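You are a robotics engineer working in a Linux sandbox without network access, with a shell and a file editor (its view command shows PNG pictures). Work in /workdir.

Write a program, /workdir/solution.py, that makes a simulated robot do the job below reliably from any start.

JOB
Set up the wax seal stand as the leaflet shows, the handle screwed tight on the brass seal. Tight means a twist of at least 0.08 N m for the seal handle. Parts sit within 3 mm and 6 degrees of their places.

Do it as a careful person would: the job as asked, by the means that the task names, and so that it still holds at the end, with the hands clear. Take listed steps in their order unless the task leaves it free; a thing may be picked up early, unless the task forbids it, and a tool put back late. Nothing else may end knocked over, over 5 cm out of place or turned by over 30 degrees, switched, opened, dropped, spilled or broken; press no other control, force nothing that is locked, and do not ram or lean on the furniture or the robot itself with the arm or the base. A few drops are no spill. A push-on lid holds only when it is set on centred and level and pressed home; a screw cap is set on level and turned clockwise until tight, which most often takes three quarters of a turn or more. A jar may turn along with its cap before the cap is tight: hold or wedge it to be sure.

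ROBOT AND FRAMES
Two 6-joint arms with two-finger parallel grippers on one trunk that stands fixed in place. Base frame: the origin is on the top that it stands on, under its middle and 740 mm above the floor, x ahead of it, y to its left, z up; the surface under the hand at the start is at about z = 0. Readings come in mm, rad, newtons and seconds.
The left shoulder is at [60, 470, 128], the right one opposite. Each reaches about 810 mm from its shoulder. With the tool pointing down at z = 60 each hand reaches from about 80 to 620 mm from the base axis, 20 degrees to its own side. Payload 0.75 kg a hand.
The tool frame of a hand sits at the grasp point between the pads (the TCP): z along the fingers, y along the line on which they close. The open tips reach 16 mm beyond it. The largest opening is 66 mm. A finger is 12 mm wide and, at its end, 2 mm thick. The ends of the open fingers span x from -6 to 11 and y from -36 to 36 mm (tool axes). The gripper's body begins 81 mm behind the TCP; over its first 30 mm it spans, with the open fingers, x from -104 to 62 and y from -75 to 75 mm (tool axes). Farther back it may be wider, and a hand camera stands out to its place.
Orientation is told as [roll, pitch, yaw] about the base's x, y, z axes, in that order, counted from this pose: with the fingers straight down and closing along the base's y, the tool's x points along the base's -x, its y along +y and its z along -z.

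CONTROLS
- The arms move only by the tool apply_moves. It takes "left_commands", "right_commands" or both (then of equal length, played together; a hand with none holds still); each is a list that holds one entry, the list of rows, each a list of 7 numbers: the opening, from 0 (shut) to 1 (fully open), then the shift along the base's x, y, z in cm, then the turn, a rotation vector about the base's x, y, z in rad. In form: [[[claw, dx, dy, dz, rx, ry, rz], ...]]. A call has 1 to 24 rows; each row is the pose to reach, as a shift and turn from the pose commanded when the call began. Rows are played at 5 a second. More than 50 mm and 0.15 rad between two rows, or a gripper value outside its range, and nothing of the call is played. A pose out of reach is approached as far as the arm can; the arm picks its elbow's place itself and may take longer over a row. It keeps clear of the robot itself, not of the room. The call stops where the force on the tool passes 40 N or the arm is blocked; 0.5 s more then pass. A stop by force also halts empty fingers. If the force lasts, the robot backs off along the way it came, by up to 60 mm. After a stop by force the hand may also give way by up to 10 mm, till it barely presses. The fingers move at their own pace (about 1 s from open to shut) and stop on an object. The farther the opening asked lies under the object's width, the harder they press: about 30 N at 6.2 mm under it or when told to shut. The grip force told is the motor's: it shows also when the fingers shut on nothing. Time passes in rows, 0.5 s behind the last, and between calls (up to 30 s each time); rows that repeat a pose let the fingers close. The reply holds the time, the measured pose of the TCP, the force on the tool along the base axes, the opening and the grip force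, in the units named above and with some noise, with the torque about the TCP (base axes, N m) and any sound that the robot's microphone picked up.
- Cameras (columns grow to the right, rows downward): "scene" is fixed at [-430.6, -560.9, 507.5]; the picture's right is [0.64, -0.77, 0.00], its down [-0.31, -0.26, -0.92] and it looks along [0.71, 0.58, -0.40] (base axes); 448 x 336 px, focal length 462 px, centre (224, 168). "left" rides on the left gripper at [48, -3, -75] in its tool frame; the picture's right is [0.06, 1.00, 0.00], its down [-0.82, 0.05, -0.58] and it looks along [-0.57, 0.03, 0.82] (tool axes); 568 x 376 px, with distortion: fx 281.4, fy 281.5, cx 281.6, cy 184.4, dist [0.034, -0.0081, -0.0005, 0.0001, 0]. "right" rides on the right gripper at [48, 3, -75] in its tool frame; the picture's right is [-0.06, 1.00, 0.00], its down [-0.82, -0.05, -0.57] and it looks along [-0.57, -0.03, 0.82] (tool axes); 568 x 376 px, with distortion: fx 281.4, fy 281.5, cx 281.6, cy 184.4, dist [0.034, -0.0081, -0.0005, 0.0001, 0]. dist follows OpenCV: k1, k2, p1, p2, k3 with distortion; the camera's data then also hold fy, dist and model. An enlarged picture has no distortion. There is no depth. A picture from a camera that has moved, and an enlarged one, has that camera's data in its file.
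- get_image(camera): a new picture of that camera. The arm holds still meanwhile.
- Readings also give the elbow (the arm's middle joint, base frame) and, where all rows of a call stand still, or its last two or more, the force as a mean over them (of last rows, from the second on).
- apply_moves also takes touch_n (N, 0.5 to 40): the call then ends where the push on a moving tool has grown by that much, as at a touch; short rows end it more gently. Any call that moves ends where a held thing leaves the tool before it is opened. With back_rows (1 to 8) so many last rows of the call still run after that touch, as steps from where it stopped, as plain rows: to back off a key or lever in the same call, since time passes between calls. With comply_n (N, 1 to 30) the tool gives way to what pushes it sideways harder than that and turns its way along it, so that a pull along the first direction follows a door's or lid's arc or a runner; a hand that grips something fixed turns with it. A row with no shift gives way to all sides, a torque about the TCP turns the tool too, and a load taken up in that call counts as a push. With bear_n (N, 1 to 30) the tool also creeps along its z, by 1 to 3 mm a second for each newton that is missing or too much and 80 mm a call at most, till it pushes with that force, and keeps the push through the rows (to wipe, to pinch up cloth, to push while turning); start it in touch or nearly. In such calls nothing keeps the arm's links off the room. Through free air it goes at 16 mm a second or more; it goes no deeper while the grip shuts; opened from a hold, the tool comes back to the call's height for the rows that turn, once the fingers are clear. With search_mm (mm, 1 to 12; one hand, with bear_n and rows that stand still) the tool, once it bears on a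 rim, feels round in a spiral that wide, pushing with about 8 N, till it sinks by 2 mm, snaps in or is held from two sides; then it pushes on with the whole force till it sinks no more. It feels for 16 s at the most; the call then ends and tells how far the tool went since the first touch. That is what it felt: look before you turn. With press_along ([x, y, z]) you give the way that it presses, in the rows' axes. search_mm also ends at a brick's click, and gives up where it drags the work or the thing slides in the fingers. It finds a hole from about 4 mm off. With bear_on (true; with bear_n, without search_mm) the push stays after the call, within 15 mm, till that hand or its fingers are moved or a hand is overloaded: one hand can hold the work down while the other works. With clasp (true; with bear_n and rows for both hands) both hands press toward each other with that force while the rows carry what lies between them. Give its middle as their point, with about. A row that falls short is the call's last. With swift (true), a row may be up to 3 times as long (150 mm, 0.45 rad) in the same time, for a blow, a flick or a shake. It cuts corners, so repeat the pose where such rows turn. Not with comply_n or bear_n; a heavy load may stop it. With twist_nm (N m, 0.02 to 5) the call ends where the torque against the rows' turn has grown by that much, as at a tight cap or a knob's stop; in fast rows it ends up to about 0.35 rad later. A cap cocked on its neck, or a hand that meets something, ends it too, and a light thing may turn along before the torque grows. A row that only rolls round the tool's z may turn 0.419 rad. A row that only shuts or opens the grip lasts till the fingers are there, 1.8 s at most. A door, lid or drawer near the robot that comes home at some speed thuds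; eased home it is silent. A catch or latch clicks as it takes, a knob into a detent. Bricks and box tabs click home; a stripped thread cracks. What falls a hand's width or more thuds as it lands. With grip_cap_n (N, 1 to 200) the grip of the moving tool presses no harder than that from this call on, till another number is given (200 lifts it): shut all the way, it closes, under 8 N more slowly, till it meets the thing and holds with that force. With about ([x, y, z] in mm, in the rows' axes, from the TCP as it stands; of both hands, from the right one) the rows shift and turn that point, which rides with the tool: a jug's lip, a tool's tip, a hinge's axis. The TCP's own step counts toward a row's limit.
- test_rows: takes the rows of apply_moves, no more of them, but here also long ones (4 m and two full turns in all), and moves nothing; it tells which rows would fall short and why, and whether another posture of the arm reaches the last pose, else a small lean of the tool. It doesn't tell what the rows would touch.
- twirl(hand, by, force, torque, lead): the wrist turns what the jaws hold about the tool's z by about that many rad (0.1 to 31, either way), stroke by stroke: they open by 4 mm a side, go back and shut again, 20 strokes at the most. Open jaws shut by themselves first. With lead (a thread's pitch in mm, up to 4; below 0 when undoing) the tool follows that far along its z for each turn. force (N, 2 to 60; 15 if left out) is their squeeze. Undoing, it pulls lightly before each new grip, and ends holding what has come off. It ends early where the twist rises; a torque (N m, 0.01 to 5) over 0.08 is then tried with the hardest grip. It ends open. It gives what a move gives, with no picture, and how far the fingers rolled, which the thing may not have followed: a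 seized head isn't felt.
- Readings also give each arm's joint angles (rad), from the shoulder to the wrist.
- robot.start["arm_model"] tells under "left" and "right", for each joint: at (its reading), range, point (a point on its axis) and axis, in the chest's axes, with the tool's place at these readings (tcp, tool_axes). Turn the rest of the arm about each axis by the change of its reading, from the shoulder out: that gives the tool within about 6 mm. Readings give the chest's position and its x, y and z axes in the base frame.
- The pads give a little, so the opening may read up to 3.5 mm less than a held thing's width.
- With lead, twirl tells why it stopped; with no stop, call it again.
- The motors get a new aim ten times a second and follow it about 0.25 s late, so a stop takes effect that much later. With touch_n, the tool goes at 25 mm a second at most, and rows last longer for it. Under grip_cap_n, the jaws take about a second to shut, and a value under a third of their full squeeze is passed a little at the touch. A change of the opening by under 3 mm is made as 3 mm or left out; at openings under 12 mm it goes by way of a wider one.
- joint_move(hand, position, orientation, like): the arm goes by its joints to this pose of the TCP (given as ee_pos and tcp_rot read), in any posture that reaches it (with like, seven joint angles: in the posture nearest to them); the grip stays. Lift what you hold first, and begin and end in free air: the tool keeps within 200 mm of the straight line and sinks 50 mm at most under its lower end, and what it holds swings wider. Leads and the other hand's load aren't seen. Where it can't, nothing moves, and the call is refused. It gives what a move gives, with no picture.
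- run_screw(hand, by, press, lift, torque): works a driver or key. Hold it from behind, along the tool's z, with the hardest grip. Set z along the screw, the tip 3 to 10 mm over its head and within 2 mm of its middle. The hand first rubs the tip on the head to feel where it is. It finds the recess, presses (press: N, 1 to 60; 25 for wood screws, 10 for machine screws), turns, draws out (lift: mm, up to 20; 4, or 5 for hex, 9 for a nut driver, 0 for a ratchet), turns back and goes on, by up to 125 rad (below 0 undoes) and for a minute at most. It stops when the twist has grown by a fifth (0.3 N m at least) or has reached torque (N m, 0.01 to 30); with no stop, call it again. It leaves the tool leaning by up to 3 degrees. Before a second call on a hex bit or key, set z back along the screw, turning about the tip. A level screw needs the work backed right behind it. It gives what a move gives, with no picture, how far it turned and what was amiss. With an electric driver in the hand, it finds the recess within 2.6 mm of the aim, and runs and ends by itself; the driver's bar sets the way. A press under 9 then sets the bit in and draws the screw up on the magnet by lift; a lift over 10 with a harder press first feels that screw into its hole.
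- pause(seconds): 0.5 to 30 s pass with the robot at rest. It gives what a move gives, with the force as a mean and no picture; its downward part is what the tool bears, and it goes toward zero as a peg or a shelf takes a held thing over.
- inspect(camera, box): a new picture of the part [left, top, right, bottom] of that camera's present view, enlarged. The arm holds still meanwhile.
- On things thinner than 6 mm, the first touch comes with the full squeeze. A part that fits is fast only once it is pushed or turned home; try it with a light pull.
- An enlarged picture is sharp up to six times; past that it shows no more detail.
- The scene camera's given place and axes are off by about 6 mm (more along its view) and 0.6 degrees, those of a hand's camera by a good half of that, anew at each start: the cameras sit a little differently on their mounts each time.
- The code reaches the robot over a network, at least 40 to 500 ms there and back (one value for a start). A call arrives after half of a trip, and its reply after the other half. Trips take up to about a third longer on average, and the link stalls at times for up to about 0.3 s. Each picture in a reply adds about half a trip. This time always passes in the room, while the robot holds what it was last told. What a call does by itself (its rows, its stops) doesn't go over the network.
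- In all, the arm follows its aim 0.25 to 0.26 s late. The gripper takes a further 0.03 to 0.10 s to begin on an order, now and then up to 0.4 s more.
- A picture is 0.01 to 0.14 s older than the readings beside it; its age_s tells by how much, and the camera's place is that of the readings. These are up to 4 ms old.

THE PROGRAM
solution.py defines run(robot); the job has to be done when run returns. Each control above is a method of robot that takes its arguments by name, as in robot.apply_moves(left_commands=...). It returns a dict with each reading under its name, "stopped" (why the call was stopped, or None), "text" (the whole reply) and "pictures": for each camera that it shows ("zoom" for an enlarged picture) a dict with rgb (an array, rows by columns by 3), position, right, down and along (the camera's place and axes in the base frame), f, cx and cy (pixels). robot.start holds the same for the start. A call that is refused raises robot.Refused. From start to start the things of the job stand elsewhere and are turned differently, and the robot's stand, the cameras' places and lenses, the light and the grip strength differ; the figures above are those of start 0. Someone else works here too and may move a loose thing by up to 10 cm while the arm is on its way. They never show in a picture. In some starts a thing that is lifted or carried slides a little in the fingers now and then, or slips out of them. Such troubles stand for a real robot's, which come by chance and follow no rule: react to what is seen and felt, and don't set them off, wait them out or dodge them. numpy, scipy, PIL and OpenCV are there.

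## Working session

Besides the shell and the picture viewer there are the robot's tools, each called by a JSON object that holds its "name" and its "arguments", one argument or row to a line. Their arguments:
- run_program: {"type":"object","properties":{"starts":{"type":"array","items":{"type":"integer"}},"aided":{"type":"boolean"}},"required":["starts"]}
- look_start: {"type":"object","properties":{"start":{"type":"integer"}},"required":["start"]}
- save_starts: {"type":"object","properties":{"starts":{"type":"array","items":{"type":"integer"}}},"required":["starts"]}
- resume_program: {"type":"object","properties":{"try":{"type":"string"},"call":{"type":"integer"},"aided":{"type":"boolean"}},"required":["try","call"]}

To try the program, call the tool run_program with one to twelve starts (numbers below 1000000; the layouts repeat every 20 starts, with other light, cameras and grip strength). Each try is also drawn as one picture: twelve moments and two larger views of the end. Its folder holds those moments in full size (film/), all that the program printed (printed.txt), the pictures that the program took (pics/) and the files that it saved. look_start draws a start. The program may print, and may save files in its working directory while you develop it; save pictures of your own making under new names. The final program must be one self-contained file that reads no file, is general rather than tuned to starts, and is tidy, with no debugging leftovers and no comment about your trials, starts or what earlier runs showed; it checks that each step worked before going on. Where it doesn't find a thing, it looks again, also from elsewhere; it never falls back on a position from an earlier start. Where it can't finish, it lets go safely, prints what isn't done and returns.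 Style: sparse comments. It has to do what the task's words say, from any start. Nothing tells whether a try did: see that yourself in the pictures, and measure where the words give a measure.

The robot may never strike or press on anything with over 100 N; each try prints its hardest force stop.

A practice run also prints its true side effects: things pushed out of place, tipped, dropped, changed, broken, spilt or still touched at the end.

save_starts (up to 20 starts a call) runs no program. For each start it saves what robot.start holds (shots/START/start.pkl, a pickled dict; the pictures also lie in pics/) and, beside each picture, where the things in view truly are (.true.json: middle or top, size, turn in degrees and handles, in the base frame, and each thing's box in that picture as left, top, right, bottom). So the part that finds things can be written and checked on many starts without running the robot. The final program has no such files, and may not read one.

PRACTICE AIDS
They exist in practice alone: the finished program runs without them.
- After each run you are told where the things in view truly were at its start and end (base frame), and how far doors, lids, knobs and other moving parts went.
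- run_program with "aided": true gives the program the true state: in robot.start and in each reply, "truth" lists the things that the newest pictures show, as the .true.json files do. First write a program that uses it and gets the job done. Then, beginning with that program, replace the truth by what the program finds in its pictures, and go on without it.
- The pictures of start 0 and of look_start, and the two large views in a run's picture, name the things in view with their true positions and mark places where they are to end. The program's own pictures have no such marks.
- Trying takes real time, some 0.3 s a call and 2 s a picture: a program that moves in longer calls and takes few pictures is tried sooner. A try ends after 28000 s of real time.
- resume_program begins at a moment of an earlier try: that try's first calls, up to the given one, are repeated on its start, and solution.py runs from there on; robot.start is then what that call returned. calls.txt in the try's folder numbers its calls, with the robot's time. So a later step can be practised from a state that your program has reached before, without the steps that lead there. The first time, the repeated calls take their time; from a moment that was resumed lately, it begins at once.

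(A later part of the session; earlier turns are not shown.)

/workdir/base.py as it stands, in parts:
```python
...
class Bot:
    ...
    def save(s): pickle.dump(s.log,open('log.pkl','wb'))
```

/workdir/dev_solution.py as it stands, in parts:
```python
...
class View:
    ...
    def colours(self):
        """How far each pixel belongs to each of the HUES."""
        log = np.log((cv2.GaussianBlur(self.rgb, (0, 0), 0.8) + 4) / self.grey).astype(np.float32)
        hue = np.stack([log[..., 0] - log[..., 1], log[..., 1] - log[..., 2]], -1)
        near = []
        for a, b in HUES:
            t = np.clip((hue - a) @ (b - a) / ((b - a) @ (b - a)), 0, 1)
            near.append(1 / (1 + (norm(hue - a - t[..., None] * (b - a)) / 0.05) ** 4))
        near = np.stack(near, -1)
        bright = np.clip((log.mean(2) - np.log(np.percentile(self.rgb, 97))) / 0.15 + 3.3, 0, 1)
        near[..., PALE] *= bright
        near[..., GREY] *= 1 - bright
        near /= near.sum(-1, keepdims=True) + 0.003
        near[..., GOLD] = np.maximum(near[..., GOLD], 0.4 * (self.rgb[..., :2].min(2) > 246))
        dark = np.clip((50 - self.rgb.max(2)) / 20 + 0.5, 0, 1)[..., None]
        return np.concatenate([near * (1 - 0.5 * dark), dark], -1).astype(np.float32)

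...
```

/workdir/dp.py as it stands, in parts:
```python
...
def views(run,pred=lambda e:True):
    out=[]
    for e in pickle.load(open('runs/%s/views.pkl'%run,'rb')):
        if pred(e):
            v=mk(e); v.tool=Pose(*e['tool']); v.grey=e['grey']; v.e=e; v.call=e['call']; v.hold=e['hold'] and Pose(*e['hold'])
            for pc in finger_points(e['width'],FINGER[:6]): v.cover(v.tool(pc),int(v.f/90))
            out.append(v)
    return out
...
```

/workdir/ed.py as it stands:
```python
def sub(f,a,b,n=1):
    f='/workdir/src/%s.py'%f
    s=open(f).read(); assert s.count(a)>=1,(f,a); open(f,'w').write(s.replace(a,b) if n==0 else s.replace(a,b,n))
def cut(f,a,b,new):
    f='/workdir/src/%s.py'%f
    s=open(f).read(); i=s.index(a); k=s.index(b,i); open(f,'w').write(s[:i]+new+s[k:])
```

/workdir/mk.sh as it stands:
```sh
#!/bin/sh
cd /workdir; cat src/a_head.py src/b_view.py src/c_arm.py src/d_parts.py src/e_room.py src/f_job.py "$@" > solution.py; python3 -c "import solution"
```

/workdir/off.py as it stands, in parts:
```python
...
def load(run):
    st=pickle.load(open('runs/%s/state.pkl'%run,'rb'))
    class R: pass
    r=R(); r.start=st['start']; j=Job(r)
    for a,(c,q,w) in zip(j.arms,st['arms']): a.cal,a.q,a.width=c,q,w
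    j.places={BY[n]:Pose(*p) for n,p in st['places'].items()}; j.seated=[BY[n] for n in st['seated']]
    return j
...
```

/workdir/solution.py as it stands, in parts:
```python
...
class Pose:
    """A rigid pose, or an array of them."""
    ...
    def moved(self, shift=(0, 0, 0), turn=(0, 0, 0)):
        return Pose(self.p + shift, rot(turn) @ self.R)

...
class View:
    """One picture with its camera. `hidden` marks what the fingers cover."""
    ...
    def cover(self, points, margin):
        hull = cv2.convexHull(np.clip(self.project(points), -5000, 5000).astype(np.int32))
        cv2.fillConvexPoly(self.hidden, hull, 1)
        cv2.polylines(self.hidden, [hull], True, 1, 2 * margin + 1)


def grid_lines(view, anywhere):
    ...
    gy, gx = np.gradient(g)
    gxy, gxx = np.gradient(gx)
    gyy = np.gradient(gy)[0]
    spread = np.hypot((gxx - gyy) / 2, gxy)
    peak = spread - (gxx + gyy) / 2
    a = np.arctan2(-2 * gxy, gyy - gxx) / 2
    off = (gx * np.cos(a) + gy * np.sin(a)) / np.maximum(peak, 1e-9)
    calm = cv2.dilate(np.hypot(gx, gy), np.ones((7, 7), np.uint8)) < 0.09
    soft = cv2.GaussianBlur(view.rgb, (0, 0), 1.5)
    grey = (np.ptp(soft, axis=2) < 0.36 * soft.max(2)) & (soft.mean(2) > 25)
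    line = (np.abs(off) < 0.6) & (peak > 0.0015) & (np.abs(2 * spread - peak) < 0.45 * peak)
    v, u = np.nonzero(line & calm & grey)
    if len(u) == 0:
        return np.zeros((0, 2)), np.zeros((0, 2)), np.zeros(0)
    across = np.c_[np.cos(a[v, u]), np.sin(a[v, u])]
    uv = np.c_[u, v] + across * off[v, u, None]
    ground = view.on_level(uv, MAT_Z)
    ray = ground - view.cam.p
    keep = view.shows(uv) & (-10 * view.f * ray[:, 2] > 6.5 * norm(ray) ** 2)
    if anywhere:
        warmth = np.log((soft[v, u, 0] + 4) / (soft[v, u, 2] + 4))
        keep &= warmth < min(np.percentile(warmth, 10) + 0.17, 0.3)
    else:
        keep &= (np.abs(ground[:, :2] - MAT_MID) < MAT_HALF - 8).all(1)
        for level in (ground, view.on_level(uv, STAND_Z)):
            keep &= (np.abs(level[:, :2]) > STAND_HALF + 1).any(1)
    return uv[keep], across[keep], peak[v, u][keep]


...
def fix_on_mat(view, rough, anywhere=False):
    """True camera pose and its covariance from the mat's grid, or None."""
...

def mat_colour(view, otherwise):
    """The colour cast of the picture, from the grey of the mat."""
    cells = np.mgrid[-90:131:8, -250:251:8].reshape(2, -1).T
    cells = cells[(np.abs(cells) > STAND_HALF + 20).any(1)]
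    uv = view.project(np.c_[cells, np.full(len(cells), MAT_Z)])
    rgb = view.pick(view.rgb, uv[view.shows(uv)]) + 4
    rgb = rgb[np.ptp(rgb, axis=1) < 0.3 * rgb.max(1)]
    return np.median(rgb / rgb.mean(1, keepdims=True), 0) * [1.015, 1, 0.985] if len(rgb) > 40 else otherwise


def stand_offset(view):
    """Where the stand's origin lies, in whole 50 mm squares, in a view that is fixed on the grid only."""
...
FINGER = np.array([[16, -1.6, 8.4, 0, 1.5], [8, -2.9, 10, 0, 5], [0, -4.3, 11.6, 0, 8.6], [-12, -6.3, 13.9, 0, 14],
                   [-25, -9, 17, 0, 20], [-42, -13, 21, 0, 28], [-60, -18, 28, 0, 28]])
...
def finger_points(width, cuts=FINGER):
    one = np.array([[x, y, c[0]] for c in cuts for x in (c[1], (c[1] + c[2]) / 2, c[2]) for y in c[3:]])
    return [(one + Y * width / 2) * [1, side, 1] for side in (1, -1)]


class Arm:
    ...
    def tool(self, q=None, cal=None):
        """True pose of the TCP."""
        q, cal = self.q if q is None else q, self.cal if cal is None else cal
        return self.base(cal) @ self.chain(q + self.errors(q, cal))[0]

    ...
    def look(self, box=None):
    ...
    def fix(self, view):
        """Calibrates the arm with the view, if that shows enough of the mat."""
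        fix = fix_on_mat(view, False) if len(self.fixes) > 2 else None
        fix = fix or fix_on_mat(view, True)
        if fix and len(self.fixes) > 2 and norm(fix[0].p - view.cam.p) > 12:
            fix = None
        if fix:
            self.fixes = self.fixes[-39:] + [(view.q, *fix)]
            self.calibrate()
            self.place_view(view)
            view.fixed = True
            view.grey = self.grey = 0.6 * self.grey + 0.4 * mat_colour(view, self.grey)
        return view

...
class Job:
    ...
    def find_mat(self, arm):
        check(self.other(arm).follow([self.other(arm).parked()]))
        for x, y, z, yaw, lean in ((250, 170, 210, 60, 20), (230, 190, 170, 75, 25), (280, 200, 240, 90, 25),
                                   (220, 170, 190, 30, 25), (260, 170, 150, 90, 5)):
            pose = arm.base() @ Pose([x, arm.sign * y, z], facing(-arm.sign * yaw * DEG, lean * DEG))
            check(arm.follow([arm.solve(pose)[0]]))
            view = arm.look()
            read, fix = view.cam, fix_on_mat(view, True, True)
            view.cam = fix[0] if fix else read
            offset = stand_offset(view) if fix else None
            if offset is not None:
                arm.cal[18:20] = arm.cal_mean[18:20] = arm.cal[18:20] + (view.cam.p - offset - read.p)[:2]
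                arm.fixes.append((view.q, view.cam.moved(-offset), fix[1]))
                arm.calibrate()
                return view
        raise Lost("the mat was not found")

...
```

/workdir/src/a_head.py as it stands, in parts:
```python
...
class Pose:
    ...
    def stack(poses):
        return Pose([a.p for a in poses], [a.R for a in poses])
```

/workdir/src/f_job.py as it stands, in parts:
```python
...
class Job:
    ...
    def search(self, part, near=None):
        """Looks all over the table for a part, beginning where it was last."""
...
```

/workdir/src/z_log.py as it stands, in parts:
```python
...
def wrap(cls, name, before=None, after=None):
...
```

View /workdir/m189.png

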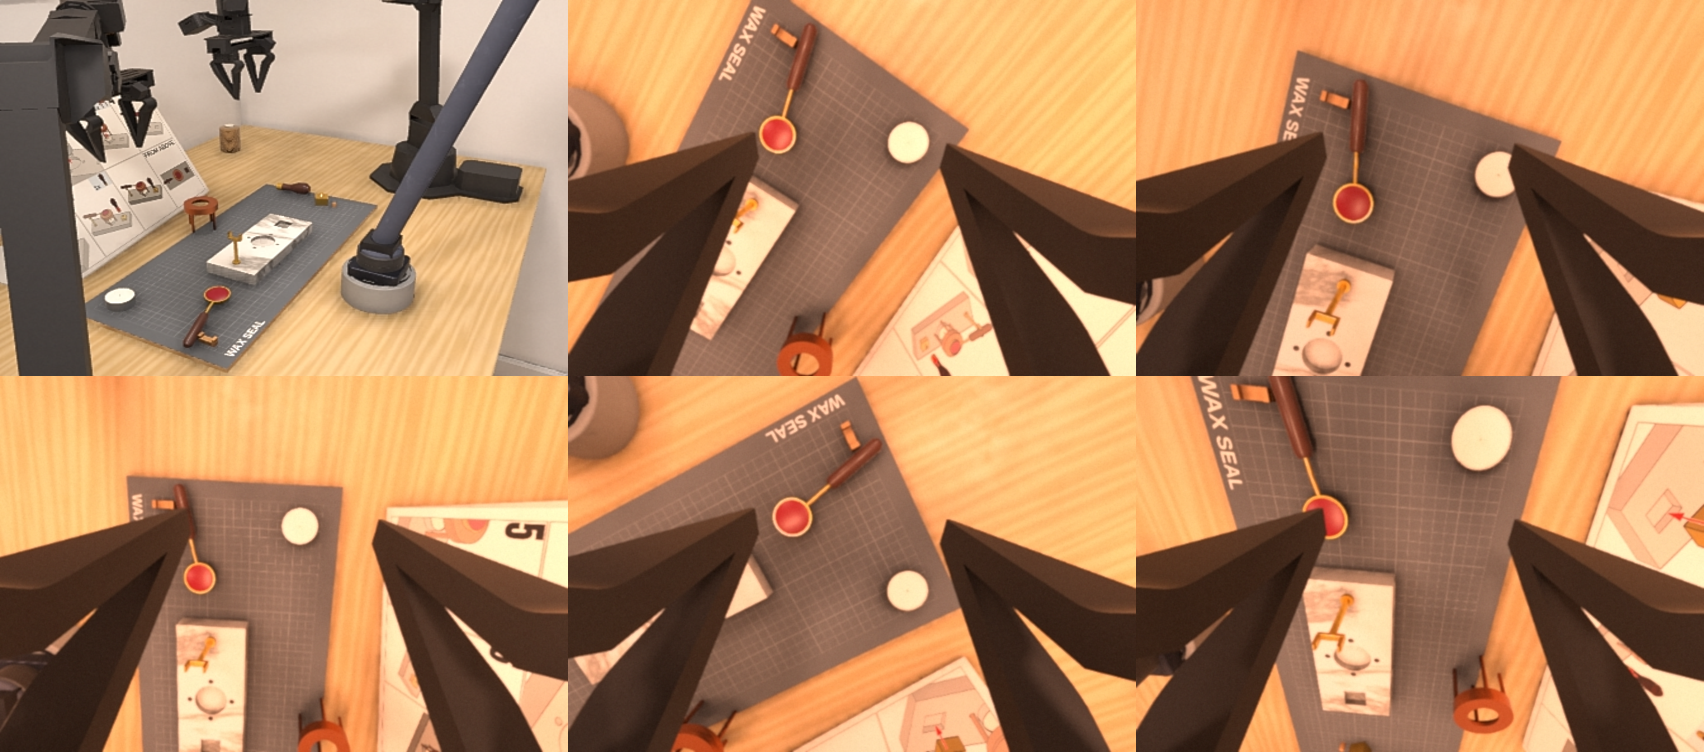

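{"name": "save_starts", "arguments": {
  "starts": [189,300,301,302,303,304,305,306,307,308,309,310,311,312,313,314,315,316,317,318]
}}

```text
shots/189: start.pkl, pics/000_scene.true.json, pics/000_right.true.json, pics/000_left.true.json
shots/300: start.pkl, pics/000_scene.true.json, pics/000_right.true.json, pics/000_left.true.json
shots/301: start.pkl, pics/000_scene.true.json, pics/000_right.true.json, pics/000_left.true.json
shots/302: start.pkl, pics/000_scene.true.json, pics/000_right.true.json, pics/000_left.true.json
shots/303: start.pkl, pics/000_scene.true.json, pics/000_right.true.json, pics/000_left.true.json
shots/304: start.pkl, pics/000_scene.true.json, pics/000_right.true.json, pics/000_left.true.json
shots/305: start.pkl, pics/000_scene.true.json, pics/000_right.true.json, pics/000_left.true.json
shots/306: start.pkl, pics/000_scene.true.json, pics/000_right.true.json, pics/000_left.true.json
shots/307: start.pkl, pics/000_scene.true.json, pics/000_right.true.json, pics/000_left.true.json
shots/308: start.pkl, pics/000_scene.true.json, pics/000_right.true.json, pics/000_left.true.json
shots/309: start.pkl, pics/000_scene.true.json, pics/000_right.true.json, pics/000_left.true.json
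shots/310: start.pkl, pics/000_scene.true.json, pics/000_right.true.json, pics/000_left.true.json
shots/311: start.pkl, pics/000_scene.true.json, pics/000_right.true.json, pics/000_left.true.json
shots/312: start.pkl, pics/000_scene.true.json, pics/000_right.true.json, pics/000_left.true.json
shots/313: start.pkl, pics/000_scene.true.json, pics/000_right.true.json, pics/000_left.true.json
shots/314: start.pkl, pics/000_scene.true.json, pics/000_right.true.json, pics/000_left.true.json
shots/315: start.pkl, pics/000_scene.true.json, pics/000_right.true.json, pics/000_left.true.json
shots/316: start.pkl, pics/000_scene.true.json, pics/000_right.true.json, pics/000_left.true.json
shots/317: start.pkl, pics/000_scene.true.json, pics/000_right.true.json, pics/000_left.true.json
shots/318: start.pkl, pics/000_scene.true.json, pics/000_right.true.json, pics/000_left.true.json
```

```bash
cd /workdir && ls shots | wc -l; ls shots/189 shots/189/pics; grep -h "find_fingers -> True" runs/0[23]*/log.txt | sed 's/.*grey //' | tr -d '[]' | awk '{print log($1/$3), log($2*$2/$1/$3)/2}' | python3 -c "
import sys,numpy as np
a=np.loadtxt(sys.stdin); print(len(a)); print(np.percentile(a,[0,1,5,25,50,75,95,99,100],axis=0).round(2).T)"; df -h /workdir | tail -1
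```

```text
40
shots/189:
pics
start.pkl

shots/189/pics:
000_left.json
000_left.png
000_left.true.json
000_right.json
000_right.png
000_right.true.json
000_scene.json
000_scene.png
000_scene.true.json
272
[[-0.14 -0.11 -0.08 -0.03  0.02  0.04  0.11  0.14  0.22]
 [-0.05 -0.03 -0.03 -0.01  0.    0.    0.02  0.03  0.03]]
/dev/vda        252G   21G   62G  25% /
```

{"name": "save_starts", "arguments": {
  "starts": [319,320,321,322,323,324,325,326,327,328,329,330,331,332,333,334,335,336,337,338]
}}

```text
shots/319: start.pkl, pics/000_scene.true.json, pics/000_right.true.json, pics/000_left.true.json
shots/320: start.pkl, pics/000_scene.true.json, pics/000_right.true.json, pics/000_left.true.json
shots/321: start.pkl, pics/000_scene.true.json, pics/000_right.true.json, pics/000_left.true.json
shots/322: start.pkl, pics/000_scene.true.json, pics/000_right.true.json, pics/000_left.true.json
shots/323: start.pkl, pics/000_scene.true.json, pics/000_right.true.json, pics/000_left.true.json
shots/324: start.pkl, pics/000_scene.true.json, pics/000_right.true.json, pics/000_left.true.json
shots/325: start.pkl, pics/000_scene.true.json, pics/000_right.true.json, pics/000_left.true.json
shots/326: start.pkl, pics/000_scene.true.json, pics/000_right.true.json, pics/000_left.true.json
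shots/327: start.pkl, pics/000_scene.true.json, pics/000_right.true.json, pics/000_left.true.json
shots/328: start.pkl, pics/000_scene.true.json, pics/000_right.true.json, pics/000_left.true.json
shots/329: start.pkl, pics/000_scene.true.json, pics/000_right.true.json, pics/000_left.true.json
shots/330: start.pkl, pics/000_scene.true.json, pics/000_right.true.json, pics/000_left.true.json
shots/331: start.pkl, pics/000_scene.true.json, pics/000_right.true.json, pics/000_left.true.json
shots/332: start.pkl, pics/000_scene.true.json, pics/000_right.true.json, pics/000_left.true.json
shots/333: start.pkl, pics/000_scene.true.json, pics/000_right.true.json, pics/000_left.true.json
shots/334: start.pkl, pics/000_scene.true.json, pics/000_right.true.json, pics/000_left.true.json
shots/335: start.pkl, pics/000_scene.true.json, pics/000_right.true.json, pics/000_left.true.json
shots/336: start.pkl, pics/000_scene.true.json, pics/000_right.true.json, pics/000_left.true.json
shots/337: start.pkl, pics/000_scene.true.json, pics/000_right.true.json, pics/000_left.true.json
shots/338: start.pkl, pics/000_scene.true.json, pics/000_right.true.json, pics/000_left.true.json
```

{"name": "save_starts", "arguments": {
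  "starts": [339,340,341,342,343,344,345,346,347,348,349,350,351,352,353,354,355,356,357,358]
}}

```text
shots/339: start.pkl, pics/000_scene.true.json, pics/000_right.true.json, pics/000_left.true.json
shots/340: start.pkl, pics/000_scene.true.json, pics/000_right.true.json, pics/000_left.true.json
shots/341: start.pkl, pics/000_scene.true.json, pics/000_right.true.json, pics/000_left.true.json
shots/342: start.pkl, pics/000_scene.true.json, pics/000_right.true.json, pics/000_left.true.json
shots/343: start.pkl, pics/000_scene.true.json, pics/000_right.true.json, pics/000_left.true.json
shots/344: start.pkl, pics/000_scene.true.json, pics/000_right.true.json, pics/000_left.true.json
shots/345: start.pkl, pics/000_scene.true.json, pics/000_right.true.json, pics/000_left.true.json
shots/346: start.pkl, pics/000_scene.true.json, pics/000_right.true.json, pics/000_left.true.json
shots/347: start.pkl, pics/000_scene.true.json, pics/000_right.true.json, pics/000_left.true.json
shots/348: start.pkl, pics/000_scene.true.json, pics/000_right.true.json, pics/000_left.true.json
shots/349: start.pkl, pics/000_scene.true.json, pics/000_right.true.json, pics/000_left.true.json
shots/350: start.pkl, pics/000_scene.true.json, pics/000_right.true.json, pics/000_left.true.json
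shots/351: start.pkl, pics/000_scene.true.json, pics/000_right.true.json, pics/000_left.true.json
shots/352: start.pkl, pics/000_scene.true.json, pics/000_right.true.json, pics/000_left.true.json
shots/353: start.pkl, pics/000_scene.true.json, pics/000_right.true.json, pics/000_left.true.json
shots/354: start.pkl, pics/000_scene.true.json, pics/000_right.true.json, pics/000_left.true.json
shots/355: start.pkl, pics/000_scene.true.json, pics/000_right.true.json, pics/000_left.true.json
shots/356: start.pkl, pics/000_scene.true.json, pics/000_right.true.json, pics/000_left.true.json
shots/357: start.pkl, pics/000_scene.true.json, pics/000_right.true.json, pics/000_left.true.json
shots/358: start.pkl, pics/000_scene.true.json, pics/000_right.true.json, pics/000_left.true.json
```

{"name": "save_starts", "arguments": {
  "starts": [359,360,361,362,363,364,365,366,367,368,369,370,371,372,373,374,375,376,377,378]
}}

```text
shots/359: start.pkl, pics/000_scene.true.json, pics/000_right.true.json, pics/000_left.true.json
shots/360: start.pkl, pics/000_scene.true.json, pics/000_right.true.json, pics/000_left.true.json
shots/361: start.pkl, pics/000_scene.true.json, pics/000_right.true.json, pics/000_left.true.json
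shots/362: start.pkl, pics/000_scene.true.json, pics/000_right.true.json, pics/000_left.true.json
shots/363: start.pkl, pics/000_scene.true.json, pics/000_right.true.json, pics/000_left.true.json
shots/364: start.pkl, pics/000_scene.true.json, pics/000_right.true.json, pics/000_left.true.json
shots/365: start.pkl, pics/000_scene.true.json, pics/000_right.true.json, pics/000_left.true.json
shots/366: start.pkl, pics/000_scene.true.json, pics/000_right.true.json, pics/000_left.true.json
shots/367: start.pkl, pics/000_scene.true.json, pics/000_right.true.json, pics/000_left.true.json
shots/368: start.pkl, pics/000_scene.true.json, pics/000_right.true.json, pics/000_left.true.json
shots/369: start.pkl, pics/000_scene.true.json, pics/000_right.true.json, pics/000_left.true.json
shots/370: start.pkl, pics/000_scene.true.json, pics/000_right.true.json, pics/000_left.true.json
shots/371: start.pkl, pics/000_scene.true.json, pics/000_right.true.json, pics/000_left.true.json
shots/372: start.pkl, pics/000_scene.true.json, pics/000_right.true.json, pics/000_left.true.json
shots/373: start.pkl, pics/000_scene.true.json, pics/000_right.true.json, pics/000_left.true.json
shots/374: start.pkl, pics/000_scene.true.json, pics/000_right.true.json, pics/000_left.true.json
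shots/375: start.pkl, pics/000_scene.true.json, pics/000_right.true.json, pics/000_left.true.json
shots/376: start.pkl, pics/000_scene.true.json, pics/000_right.true.json, pics/000_left.true.json
shots/377: start.pkl, pics/000_scene.true.json, pics/000_right.true.json, pics/000_left.true.json
shots/378: start.pkl, pics/000_scene.true.json, pics/000_right.true.json, pics/000_left.true.json
```

{"name": "save_starts", "arguments": {
  "starts": [379,380,381,382,383,384,385,386,387,388,389,390,391,392,393,394,395,396,397,398]
}}

```text
shots/379: start.pkl, pics/000_scene.true.json, pics/000_right.true.json, pics/000_left.true.json
shots/380: start.pkl, pics/000_scene.true.json, pics/000_right.true.json, pics/000_left.true.json
shots/381: start.pkl, pics/000_scene.true.json, pics/000_right.true.json, pics/000_left.true.json
shots/382: start.pkl, pics/000_scene.true.json, pics/000_right.true.json, pics/000_left.true.json
shots/383: start.pkl, pics/000_scene.true.json, pics/000_right.true.json, pics/000_left.true.json
shots/384: start.pkl, pics/000_scene.true.json, pics/000_right.true.json, pics/000_left.true.json
shots/385: start.pkl, pics/000_scene.true.json, pics/000_right.true.json, pics/000_left.true.json
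shots/386: start.pkl, pics/000_scene.true.json, pics/000_right.true.json, pics/000_left.true.json
shots/387: start.pkl, pics/000_scene.true.json, pics/000_right.true.json, pics/000_left.true.json
shots/388: start.pkl, pics/000_scene.true.json, pics/000_right.true.json, pics/000_left.true.json
shots/389: start.pkl, pics/000_scene.true.json, pics/000_right.true.json, pics/000_left.true.json
shots/390: start.pkl, pics/000_scene.true.json, pics/000_right.true.json, pics/000_left.true.json
shots/391: start.pkl, pics/000_scene.true.json, pics/000_right.true.json, pics/000_left.true.json
shots/392: start.pkl, pics/000_scene.true.json, pics/000_right.true.json, pics/000_left.true.json
shots/393: start.pkl, pics/000_scene.true.json, pics/000_right.true.json, pics/000_left.true.json
shots/394: start.pkl, pics/000_scene.true.json, pics/000_right.true.json, pics/000_left.true.json
shots/395: start.pkl, pics/000_scene.true.json, pics/000_right.true.json, pics/000_left.true.json
shots/396: start.pkl, pics/000_scene.true.json, pics/000_right.true.json, pics/000_left.true.json
shots/397: start.pkl, pics/000_scene.true.json, pics/000_right.true.json, pics/000_left.true.json
shots/398: start.pkl, pics/000_scene.true.json, pics/000_right.true.json, pics/000_left.true.json
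```

{"name": "save_starts", "arguments": {
  "starts": [399,400,401,402,403,404,405,406,407,408,409,410,411,412,413,414,415,416,417,418]
}}

```text
shots/399: start.pkl, pics/000_scene.true.json, pics/000_right.true.json, pics/000_left.true.json
shots/400: start.pkl, pics/000_scene.true.json, pics/000_right.true.json, pics/000_left.true.json
shots/401: start.pkl, pics/000_scene.true.json, pics/000_right.true.json, pics/000_left.true.json
shots/402: start.pkl, pics/000_scene.true.json, pics/000_right.true.json, pics/000_left.true.json
shots/403: start.pkl, pics/000_scene.true.json, pics/000_right.true.json, pics/000_left.true.json
shots/404: start.pkl, pics/000_scene.true.json, pics/000_right.true.json, pics/000_left.true.json
shots/405: start.pkl, pics/000_scene.true.json, pics/000_right.true.json, pics/000_left.true.json
shots/406: start.pkl, pics/000_scene.true.json, pics/000_right.true.json, pics/000_left.true.json
shots/407: start.pkl, pics/000_scene.true.json, pics/000_right.true.json, pics/000_left.true.json
shots/408: start.pkl, pics/000_scene.true.json, pics/000_right.true.json, pics/000_left.true.json
shots/409: start.pkl, pics/000_scene.true.json, pics/000_right.true.json, pics/000_left.true.json
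shots/410: start.pkl, pics/000_scene.true.json, pics/000_right.true.json, pics/000_left.true.json
shots/411: start.pkl, pics/000_scene.true.json, pics/000_right.true.json, pics/000_left.true.json
shots/412: start.pkl, pics/000_scene.true.json, pics/000_right.true.json, pics/000_left.true.json
shots/413: start.pkl, pics/000_scene.true.json, pics/000_right.true.json, pics/000_left.true.json
shots/414: start.pkl, pics/000_scene.true.json, pics/000_right.true.json, pics/000_left.true.json
shots/415: start.pkl, pics/000_scene.true.json, pics/000_right.true.json, pics/000_left.true.json
shots/416: start.pkl, pics/000_scene.true.json, pics/000_right.true.json, pics/000_left.true.json
shots/417: start.pkl, pics/000_scene.true.json, pics/000_right.true.json, pics/000_left.true.json
shots/418: start.pkl, pics/000_scene.true.json, pics/000_right.true.json, pics/000_left.true.json
```

{"name": "save_starts", "arguments": {
  "starts": [419,420,421,422,423,424,425,426,427,428,429,430,431,432,433,434,435,436,437,438]
}}

```text
shots/419: start.pkl, pics/000_scene.true.json, pics/000_right.true.json, pics/000_left.true.json
shots/420: start.pkl, pics/000_scene.true.json, pics/000_right.true.json, pics/000_left.true.json
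shots/421: start.pkl, pics/000_scene.true.json, pics/000_right.true.json, pics/000_left.true.json
shots/422: start.pkl, pics/000_scene.true.json, pics/000_right.true.json, pics/000_left.true.json
shots/423: start.pkl, pics/000_scene.true.json, pics/000_right.true.json, pics/000_left.true.json
shots/424: start.pkl, pics/000_scene.true.json, pics/000_right.true.json, pics/000_left.true.json
shots/425: start.pkl, pics/000_scene.true.json, pics/000_right.true.json, pics/000_left.true.json
shots/426: start.pkl, pics/000_scene.true.json, pics/000_right.true.json, pics/000_left.true.json
shots/427: start.pkl, pics/000_scene.true.json, pics/000_right.true.json, pics/000_left.true.json
shots/428: start.pkl, pics/000_scene.true.json, pics/000_right.true.json, pics/000_left.true.json
shots/429: start.pkl, pics/000_scene.true.json, pics/000_right.true.json, pics/000_left.true.json
shots/430: start.pkl, pics/000_scene.true.json, pics/000_right.true.json, pics/000_left.true.json
shots/431: start.pkl, pics/000_scene.true.json, pics/000_right.true.json, pics/000_left.true.json
shots/432: start.pkl, pics/000_scene.true.json, pics/000_right.true.json, pics/000_left.true.json
shots/433: start.pkl, pics/000_scene.true.json, pics/000_right.true.json, pics/000_left.true.json
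shots/434: start.pkl, pics/000_scene.true.json, pics/000_right.true.json, pics/000_left.true.json
shots/435: start.pkl, pics/000_scene.true.json, pics/000_right.true.json, pics/000_left.true.json
shots/436: start.pkl, pics/000_scene.true.json, pics/000_right.true.json, pics/000_left.true.json
shots/437: start.pkl, pics/000_scene.true.json, pics/000_right.true.json, pics/000_left.true.json
shots/438: start.pkl, pics/000_scene.true.json, pics/000_right.true.json, pics/000_left.true.json
```

{"name": "save_starts", "arguments": {
  "starts": [439,440,441,442,443,444,445,446,447,448,449,450,451,452,453,454,455,456,457,458]
}}

```text
shots/439: start.pkl, pics/000_scene.true.json, pics/000_right.true.json, pics/000_left.true.json
shots/440: start.pkl, pics/000_scene.true.json, pics/000_right.true.json, pics/000_left.true.json
shots/441: start.pkl, pics/000_scene.true.json, pics/000_right.true.json, pics/000_left.true.json
shots/442: start.pkl, pics/000_scene.true.json, pics/000_right.true.json, pics/000_left.true.json
shots/443: start.pkl, pics/000_scene.true.json, pics/000_right.true.json, pics/000_left.true.json
shots/444: start.pkl, pics/000_scene.true.json, pics/000_right.true.json, pics/000_left.true.json
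shots/445: start.pkl, pics/000_scene.true.json, pics/000_right.true.json, pics/000_left.true.json
shots/446: start.pkl, pics/000_scene.true.json, pics/000_right.true.json, pics/000_left.true.json
shots/447: start.pkl, pics/000_scene.true.json, pics/000_right.true.json, pics/000_left.true.json
shots/448: start.pkl, pics/000_scene.true.json, pics/000_right.true.json, pics/000_left.true.json
shots/449: start.pkl, pics/000_scene.true.json, pics/000_right.true.json, pics/000_left.true.json
shots/450: start.pkl, pics/000_scene.true.json, pics/000_right.true.json, pics/000_left.true.json
shots/451: start.pkl, pics/000_scene.true.json, pics/000_right.true.json, pics/000_left.true.json
shots/452: start.pkl, pics/000_scene.true.json, pics/000_right.true.json, pics/000_left.true.json
shots/453: start.pkl, pics/000_scene.true.json, pics/000_right.true.json, pics/000_left.true.json
shots/454: start.pkl, pics/000_scene.true.json, pics/000_right.true.json, pics/000_left.true.json
shots/455: start.pkl, pics/000_scene.true.json, pics/000_right.true.json, pics/000_left.true.json
shots/456: start.pkl, pics/000_scene.true.json, pics/000_right.true.json, pics/000_left.true.json
shots/457: start.pkl, pics/000_scene.true.json, pics/000_right.true.json, pics/000_left.true.json
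shots/458: start.pkl, pics/000_scene.true.json, pics/000_right.true.json, pics/000_left.true.json
```

{"name": "save_starts", "arguments": {
  "starts": [459,460,461,462,463,464,465,466,467,468,469,470,471,472,473,474,475,476,477,478]
}}

```text
shots/459: start.pkl, pics/000_scene.true.json, pics/000_right.true.json, pics/000_left.true.json
shots/460: start.pkl, pics/000_scene.true.json, pics/000_right.true.json, pics/000_left.true.json
shots/461: start.pkl, pics/000_scene.true.json, pics/000_right.true.json, pics/000_left.true.json
shots/462: start.pkl, pics/000_scene.true.json, pics/000_right.true.json, pics/000_left.true.json
shots/463: start.pkl, pics/000_scene.true.json, pics/000_right.true.json, pics/000_left.true.json
shots/464: start.pkl, pics/000_scene.true.json, pics/000_right.true.json, pics/000_left.true.json
shots/465: start.pkl, pics/000_scene.true.json, pics/000_right.true.json, pics/000_left.true.json
shots/466: start.pkl, pics/000_scene.true.json, pics/000_right.true.json, pics/000_left.true.json
shots/467: start.pkl, pics/000_scene.true.json, pics/000_right.true.json, pics/000_left.true.json
shots/468: start.pkl, pics/000_scene.true.json, pics/000_right.true.json, pics/000_left.true.json
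shots/469: start.pkl, pics/000_scene.true.json, pics/000_right.true.json, pics/000_left.true.json
shots/470: start.pkl, pics/000_scene.true.json, pics/000_right.true.json, pics/000_left.true.json
shots/471: start.pkl, pics/000_scene.true.json, pics/000_right.true.json, pics/000_left.true.json
shots/472: start.pkl, pics/000_scene.true.json, pics/000_right.true.json, pics/000_left.true.json
shots/473: start.pkl, pics/000_scene.true.json, pics/000_right.true.json, pics/000_left.true.json
shots/474: start.pkl, pics/000_scene.true.json, pics/000_right.true.json, pics/000_left.true.json
shots/475: start.pkl, pics/000_scene.true.json, pics/000_right.true.json, pics/000_left.true.json
shots/476: start.pkl, pics/000_scene.true.json, pics/000_right.true.json, pics/000_left.true.json
shots/477: start.pkl, pics/000_scene.true.json, pics/000_right.true.json, pics/000_left.true.json
shots/478: start.pkl, pics/000_scene.true.json, pics/000_right.true.json, pics/000_left.true.json
```

```bash
cd /workdir && cat > casts.py <<'E'
import glob, numpy as np, cv2, re, pickle
from PIL import Image
rows = {}
for f in sorted(glob.glob('shots/*/pics/000_left.png') + glob.glob('shots/*/pics/000_right.png') + glob.glob('runs/*/pics/000_left.png') + glob.glob('runs/*/pics/000_right.png')):
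    n = int(re.search(r'(?:shots/|start)(\d+)/', f).group(1)); side = 'L' if 'left' in f else 'R'
    if (n, side) in rows and not f.startswith('runs'): continue
    a = np.array(Image.open(f).convert('RGB')).astype(np.float32)
    fing = np.concatenate([a[215:250, 20:70].reshape(-1, 3), a[215:250, 500:550].reshape(-1, 3), a[330:370, 75:110].reshape(-1, 3), a[330:370, 465:500].reshape(-1, 3)])
    c = np.median(fing, 0) + 0.5
    c = fing[fing.mean(1) < np.percentile(fing.mean(1), 90)].mean(0)
    s = cv2.GaussianBlur(a, (0, 0), 2); l = np.log(s + 4)
    wood = (l[..., 0] - l[..., 2] > np.log(c[0] / c[2]) + 0.15) & (s.mean(2) > 90)
    w = np.median(s[wood], 0) if wood.sum() > 500 else np.zeros(3)
    g = a.mean(2); noise = np.std((g - cv2.blur(g, (3, 3)))[215:250, 20:70])
    gm = np.hypot(*np.gradient(g)); sharp = np.percentile(gm, 99.7) / np.percentile(g, 80)
    rows[n, side] = (np.log(c[0] / c[2]), np.log(c[1] ** 2 / c[0] / c[2]) / 2, c.mean(), *w, noise, sharp, f.startswith('runs'))
pickle.dump(rows, open('casts.pkl', 'wb'))
keys = list(rows); A = np.array([rows[k] for k in keys]); np.set_printoptions(suppress=True, precision=2, linewidth=160)
ran = A[:, -1] > 0
for j, name in enumerate('warm green fingerlevel woodR woodG woodB noise sharp'.split()):
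    o = np.argsort(A[:, j]); o = [k for k in o if A[k, j] != 0]
    f = lambda ks: ' '.join('%d%s%s:%.2f' % (*keys[k], '*' * int(ran[k]), A[k, j]) for k in ks)
    print(name, np.percentile(A[:, j], [5, 50, 95]), '\n  low ', f(o[:8]), '\n  high', f(o[::-1][:8]))
print(len(A))
E
python3 casts.py
```

```text
warm [0.07 0.21 0.38] 
  low  121R*:-0.03 18R:-0.01 390L:-0.00 3L*:0.01 115R*:0.02 399R:0.02 6L*:0.02 150R*:0.02 
  high 189L*:0.85 339R:0.52 444R:0.51 167L*:0.50 307L:0.49 428R:0.49 355L:0.46 419R:0.45
green [-0.02  0.01  0.04] 
  low  145L*:-0.06 80R*:-0.05 400L:-0.05 437R:-0.04 189L*:-0.04 75R*:-0.04 175R*:-0.04 116R*:-0.04 
  high 326L:0.06 406R:0.06 464R:0.05 476L:0.05 345R:0.05 29R*:0.05 466R:0.05 117L*:0.05
fingerlevel [25.47 35.32 64.05] 
  low  148L*:19.40 338L:20.18 317R:20.37 68R*:20.47 75L*:20.54 419R:21.23 64L*:21.56 120R*:22.64 
  high 394R:111.12 184L*:84.30 326L:82.09 13L*:81.65 60L*:80.71 164R*:78.44 431L:77.11 309L:76.59
woodR [155.51 188.43 227.27] 
  low  68R*:128.13 120R*:133.93 419R:140.21 180R*:141.17 148R*:144.56 21R*:145.03 121R*:145.30 347L:145.49 
  high 459L:253.47 473L:253.00 372L:252.85 400L:250.12 173L*:249.79 447R:249.41 422R:249.23 13L*:248.03
woodG [127.22 155.57 189.17] 
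  low  120R*:104.48 419R:104.53 68R*:106.24 75L*:112.42 317R:116.70 360R:117.51 374L:117.80 180R*:118.07 
  high 173L*:219.76 459L:219.58 473L:218.57 13L*:216.34 372L:213.69 326L:209.94 422R:209.20 478L:207.61
woodB [ 87.47 110.41 138.38] 
  low  419R:66.38 189L*:66.78 120R*:70.32 68R*:70.81 339R:75.07 75L*:75.74 446R:76.23 317R:76.63 
  high 13L*:165.80 173L*:163.71 478L:160.49 6L*:158.10 459L:157.83 326L:153.61 452L:150.89 372L:150.78
noise [ 0.64  2.34 10.24] 
  low  403R:0.45 321R:0.45 305L:0.45 379R:0.45 456R:0.46 417R:0.46 136R*:0.47 148R*:0.48 
  high 315L:18.86 147L*:16.51 353L:16.13 429L:15.56 136L*:15.49 414L:15.49 457L:13.98 396L:13.68
sharp [0.3  0.41 0.55] 
  low  416L:0.26 415R:0.27 387L:0.27 145L*:0.27 371R:0.28 305R:0.28 340L:0.28 34L*:0.28 
  high 382R:0.65 401L:0.62 317R:0.62 115R*:0.60 42R*:0.60 145R*:0.60 345L:0.60 411R:0.59
646
```

```bash
cd /workdir && python3 - <<'E'
from ed import *
sub('b_view','''    soft = cv2.GaussianBlur(view.rgb, (0, 0), 1.5)
''','''    soft = cv2.GaussianBlur(view.rgb, (0, 0), 1.5) / view.grey
''')
sub('b_view','''        warmth = np.log((soft[v, u, 0] + 4) / (soft[v, u, 2] + 4))
        keep &= warmth < min(np.percentile(warmth, 10) + 0.17, 0.3)
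''','''        keep &= soft[v, u, 0] < 1.22 * soft[v, u, 2]
''')
sub('b_view','''def mat_colour(view, otherwise):
    """The colour cast of the picture, from the grey of the mat."""''','''def cast_of(greys):
    return np.median(greys / greys.mean(1, keepdims=True), 0) * [1.015, 1, 0.985]


def first_cast(view):
    """The colour cast of the picture, taking its least warm parts for grey."""
    rgb = cv2.GaussianBlur(view.rgb, (0, 0), 2)[view.hidden == 0] + 4
    rgb = rgb[rgb.max(1) <= max(240, np.percentile(rgb.max(1), 20))]
    return cast_of(rgb[np.argsort(rgb[:, 0] / rgb[:, 2])[:len(rgb) // 4]])


def mat_cast(view):
    """The colour cast of the picture, from the grey of the mat."""''')
sub('b_view','''    rgb = rgb[np.ptp(rgb, axis=1) < 0.3 * rgb.max(1)]
    return np.median(rgb / rgb.mean(1, keepdims=True), 0) * [1.015, 1, 0.985] if len(rgb) > 40 else otherwise
''','''    rgb = rgb[np.ptp(np.log(rgb / view.grey), axis=1) < 0.3]
    return cast_of(rgb) if len(rgb) > 40 else view.grey
''')
sub('c_arm','0.4 * mat_colour(view, self.grey)','0.4 * mat_cast(view)')
sub('f_job','''            view = arm.look()
            read, fix''','''            view = arm.look()
            view.grey = arm.grey = first_cast(view)
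            read, fix''')
E
./mk.sh; cat > t18.py <<'E'
import sys,glob,pickle,numpy as np
from solution import *
np.set_printoptions(suppress=True,precision=2,linewidth=160)
def mk(d):
    v=View.__new__(View); v.rgb=d['rgb'].astype(np.float32); v.h,v.w=v.rgb.shape[:2]; v.K=d['K']; v.f=v.K[0,0]; v.dist=d['dist']; v.cam=Pose(d['p'],d['R']); v.hidden=np.zeros((v.h,v.w),np.uint8); v.fixed=d['fixed']; v.frame=Pose(); v.grey=d['grey']; v.tool=Pose(*d['tool']); v.width=d['width']
    for piece in finger_points(v.width,FINGER[:6]): v.cover(v.tool(piece),int(9*v.f/90))
    return v
if __name__=='__main__':
  for r in sorted(glob.glob('runs/03[3-9]_*/views.pkl'))+glob.glob('runs/045_start189/views.pkl'):
    V=pickle.load(open(r,'rb')); out=[]
    for side in ('left','right'):
        own=[d for d in V if d['side']==side]
        if not own: continue
        for d in own[:1 if '189' not in r else 5]:
            v=mk(d); v.cam=Pose(v.cam.p,v.cam.R); 
            if d is own[0] and '189' not in r: v.cam=v.cam.moved([200,0,0])
            v.grey=first_cast(v); fix=fix_on_mat(v,True,True); off=None
            if fix: v.cam=fix[0]; off=stand_offset(v)
            late=own[min(6,len(own)-1)]['grey']
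            out.append('%s %s %s dcast %.2f'%(side[0],bool(fix),off is not None,np.log(v.grey[0]/v.grey[2]/late[0]*late[2])))
    if '189' in r or any('False' in o or abs(float(o.split()[-1]))>.06 for o in out): print(r[5:17],out)
E
python3 t18.py
```

```text
039_start174 ['l True True dcast -0.00', 'r True False dcast -0.00']
045_start189 ['l True True dcast 0.54', 'l True True dcast 0.54', 'l False False dcast 0.53', 'l True True dcast 0.54', 'l True True dcast 0.53']
```

```bash
cd /workdir && cat > t19.py <<'E'
from t18 import *
from PIL import Image
PAL=np.array([[90,90,90],[255,255,255],[200,170,110],[255,230,0],[255,110,0],[110,40,80],[255,0,0],[0,0,160]],float)
V=pickle.load(open(sys.argv[1]+'/views.pkl','rb')); rows=[]
for k in map(int,sys.argv[2:]):
    v=mk(V[k])
    if (v.grey==1).all(): v.grey=first_cast(v)
    c=v.colours; rows.append(np.hstack([v.rgb,np.clip(v.rgb/v.grey,0,255),np.clip(c@PAL,0,255)]))
Image.fromarray(np.vstack(rows).astype('u1')).save('m.png')
E
python3 t19.py runs/045_start189 1 4
```

```text
(no output)
```

View /workdir/m.png

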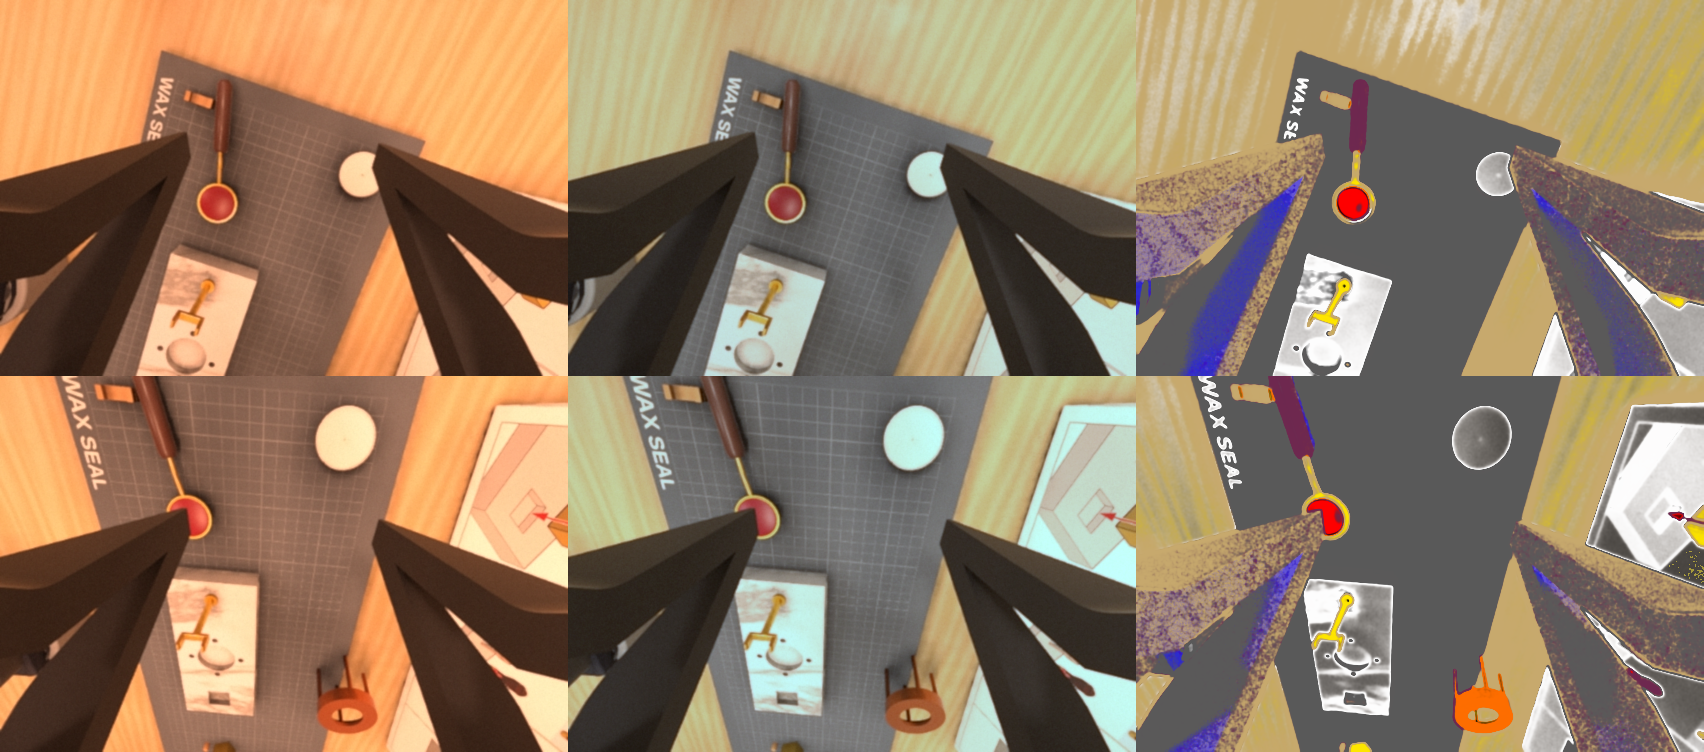

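```bash
cd /workdir && python3 - <<'E'
from ed import *
sub('b_view','''        log = np.log((cv2.GaussianBlur(self.rgb, (0, 0), 0.8) + 4) / self.grey).astype(np.float32)
        hue = np.stack([log[..., 0] - log[..., 1], log[..., 1] - log[..., 2]], -1)
''','''        soft = cv2.GaussianBlur(self.rgb, (0, 0), 0.8)
        log = np.log((soft + 4) / self.grey).astype(np.float32)
        hue = -np.diff(log)
        # An overexposed channel does not show the cast, and must not come out too cold.
        cast = np.maximum(-np.diff(np.log(self.grey)), 0) * (soft[..., :2] > 245)
        hue += np.clip(np.maximum(hue[..., 1:], 0) * [0.5, 0] + [0, 0.03] - hue, 0, cast)
''')
E
./mk.sh; python3 t19.py runs/045_start189 1 4; cat > src/dev_snap.py <<'E'


wrap(Arm, 'anchor', lambda a, q: 'from %s to %s' % (a.q, q), lambda r, a, q: '%s %s' % (r, a.q))
E
./mk.sh src/z_log.py src/dev_snap.py
```

```text
(no output)
```

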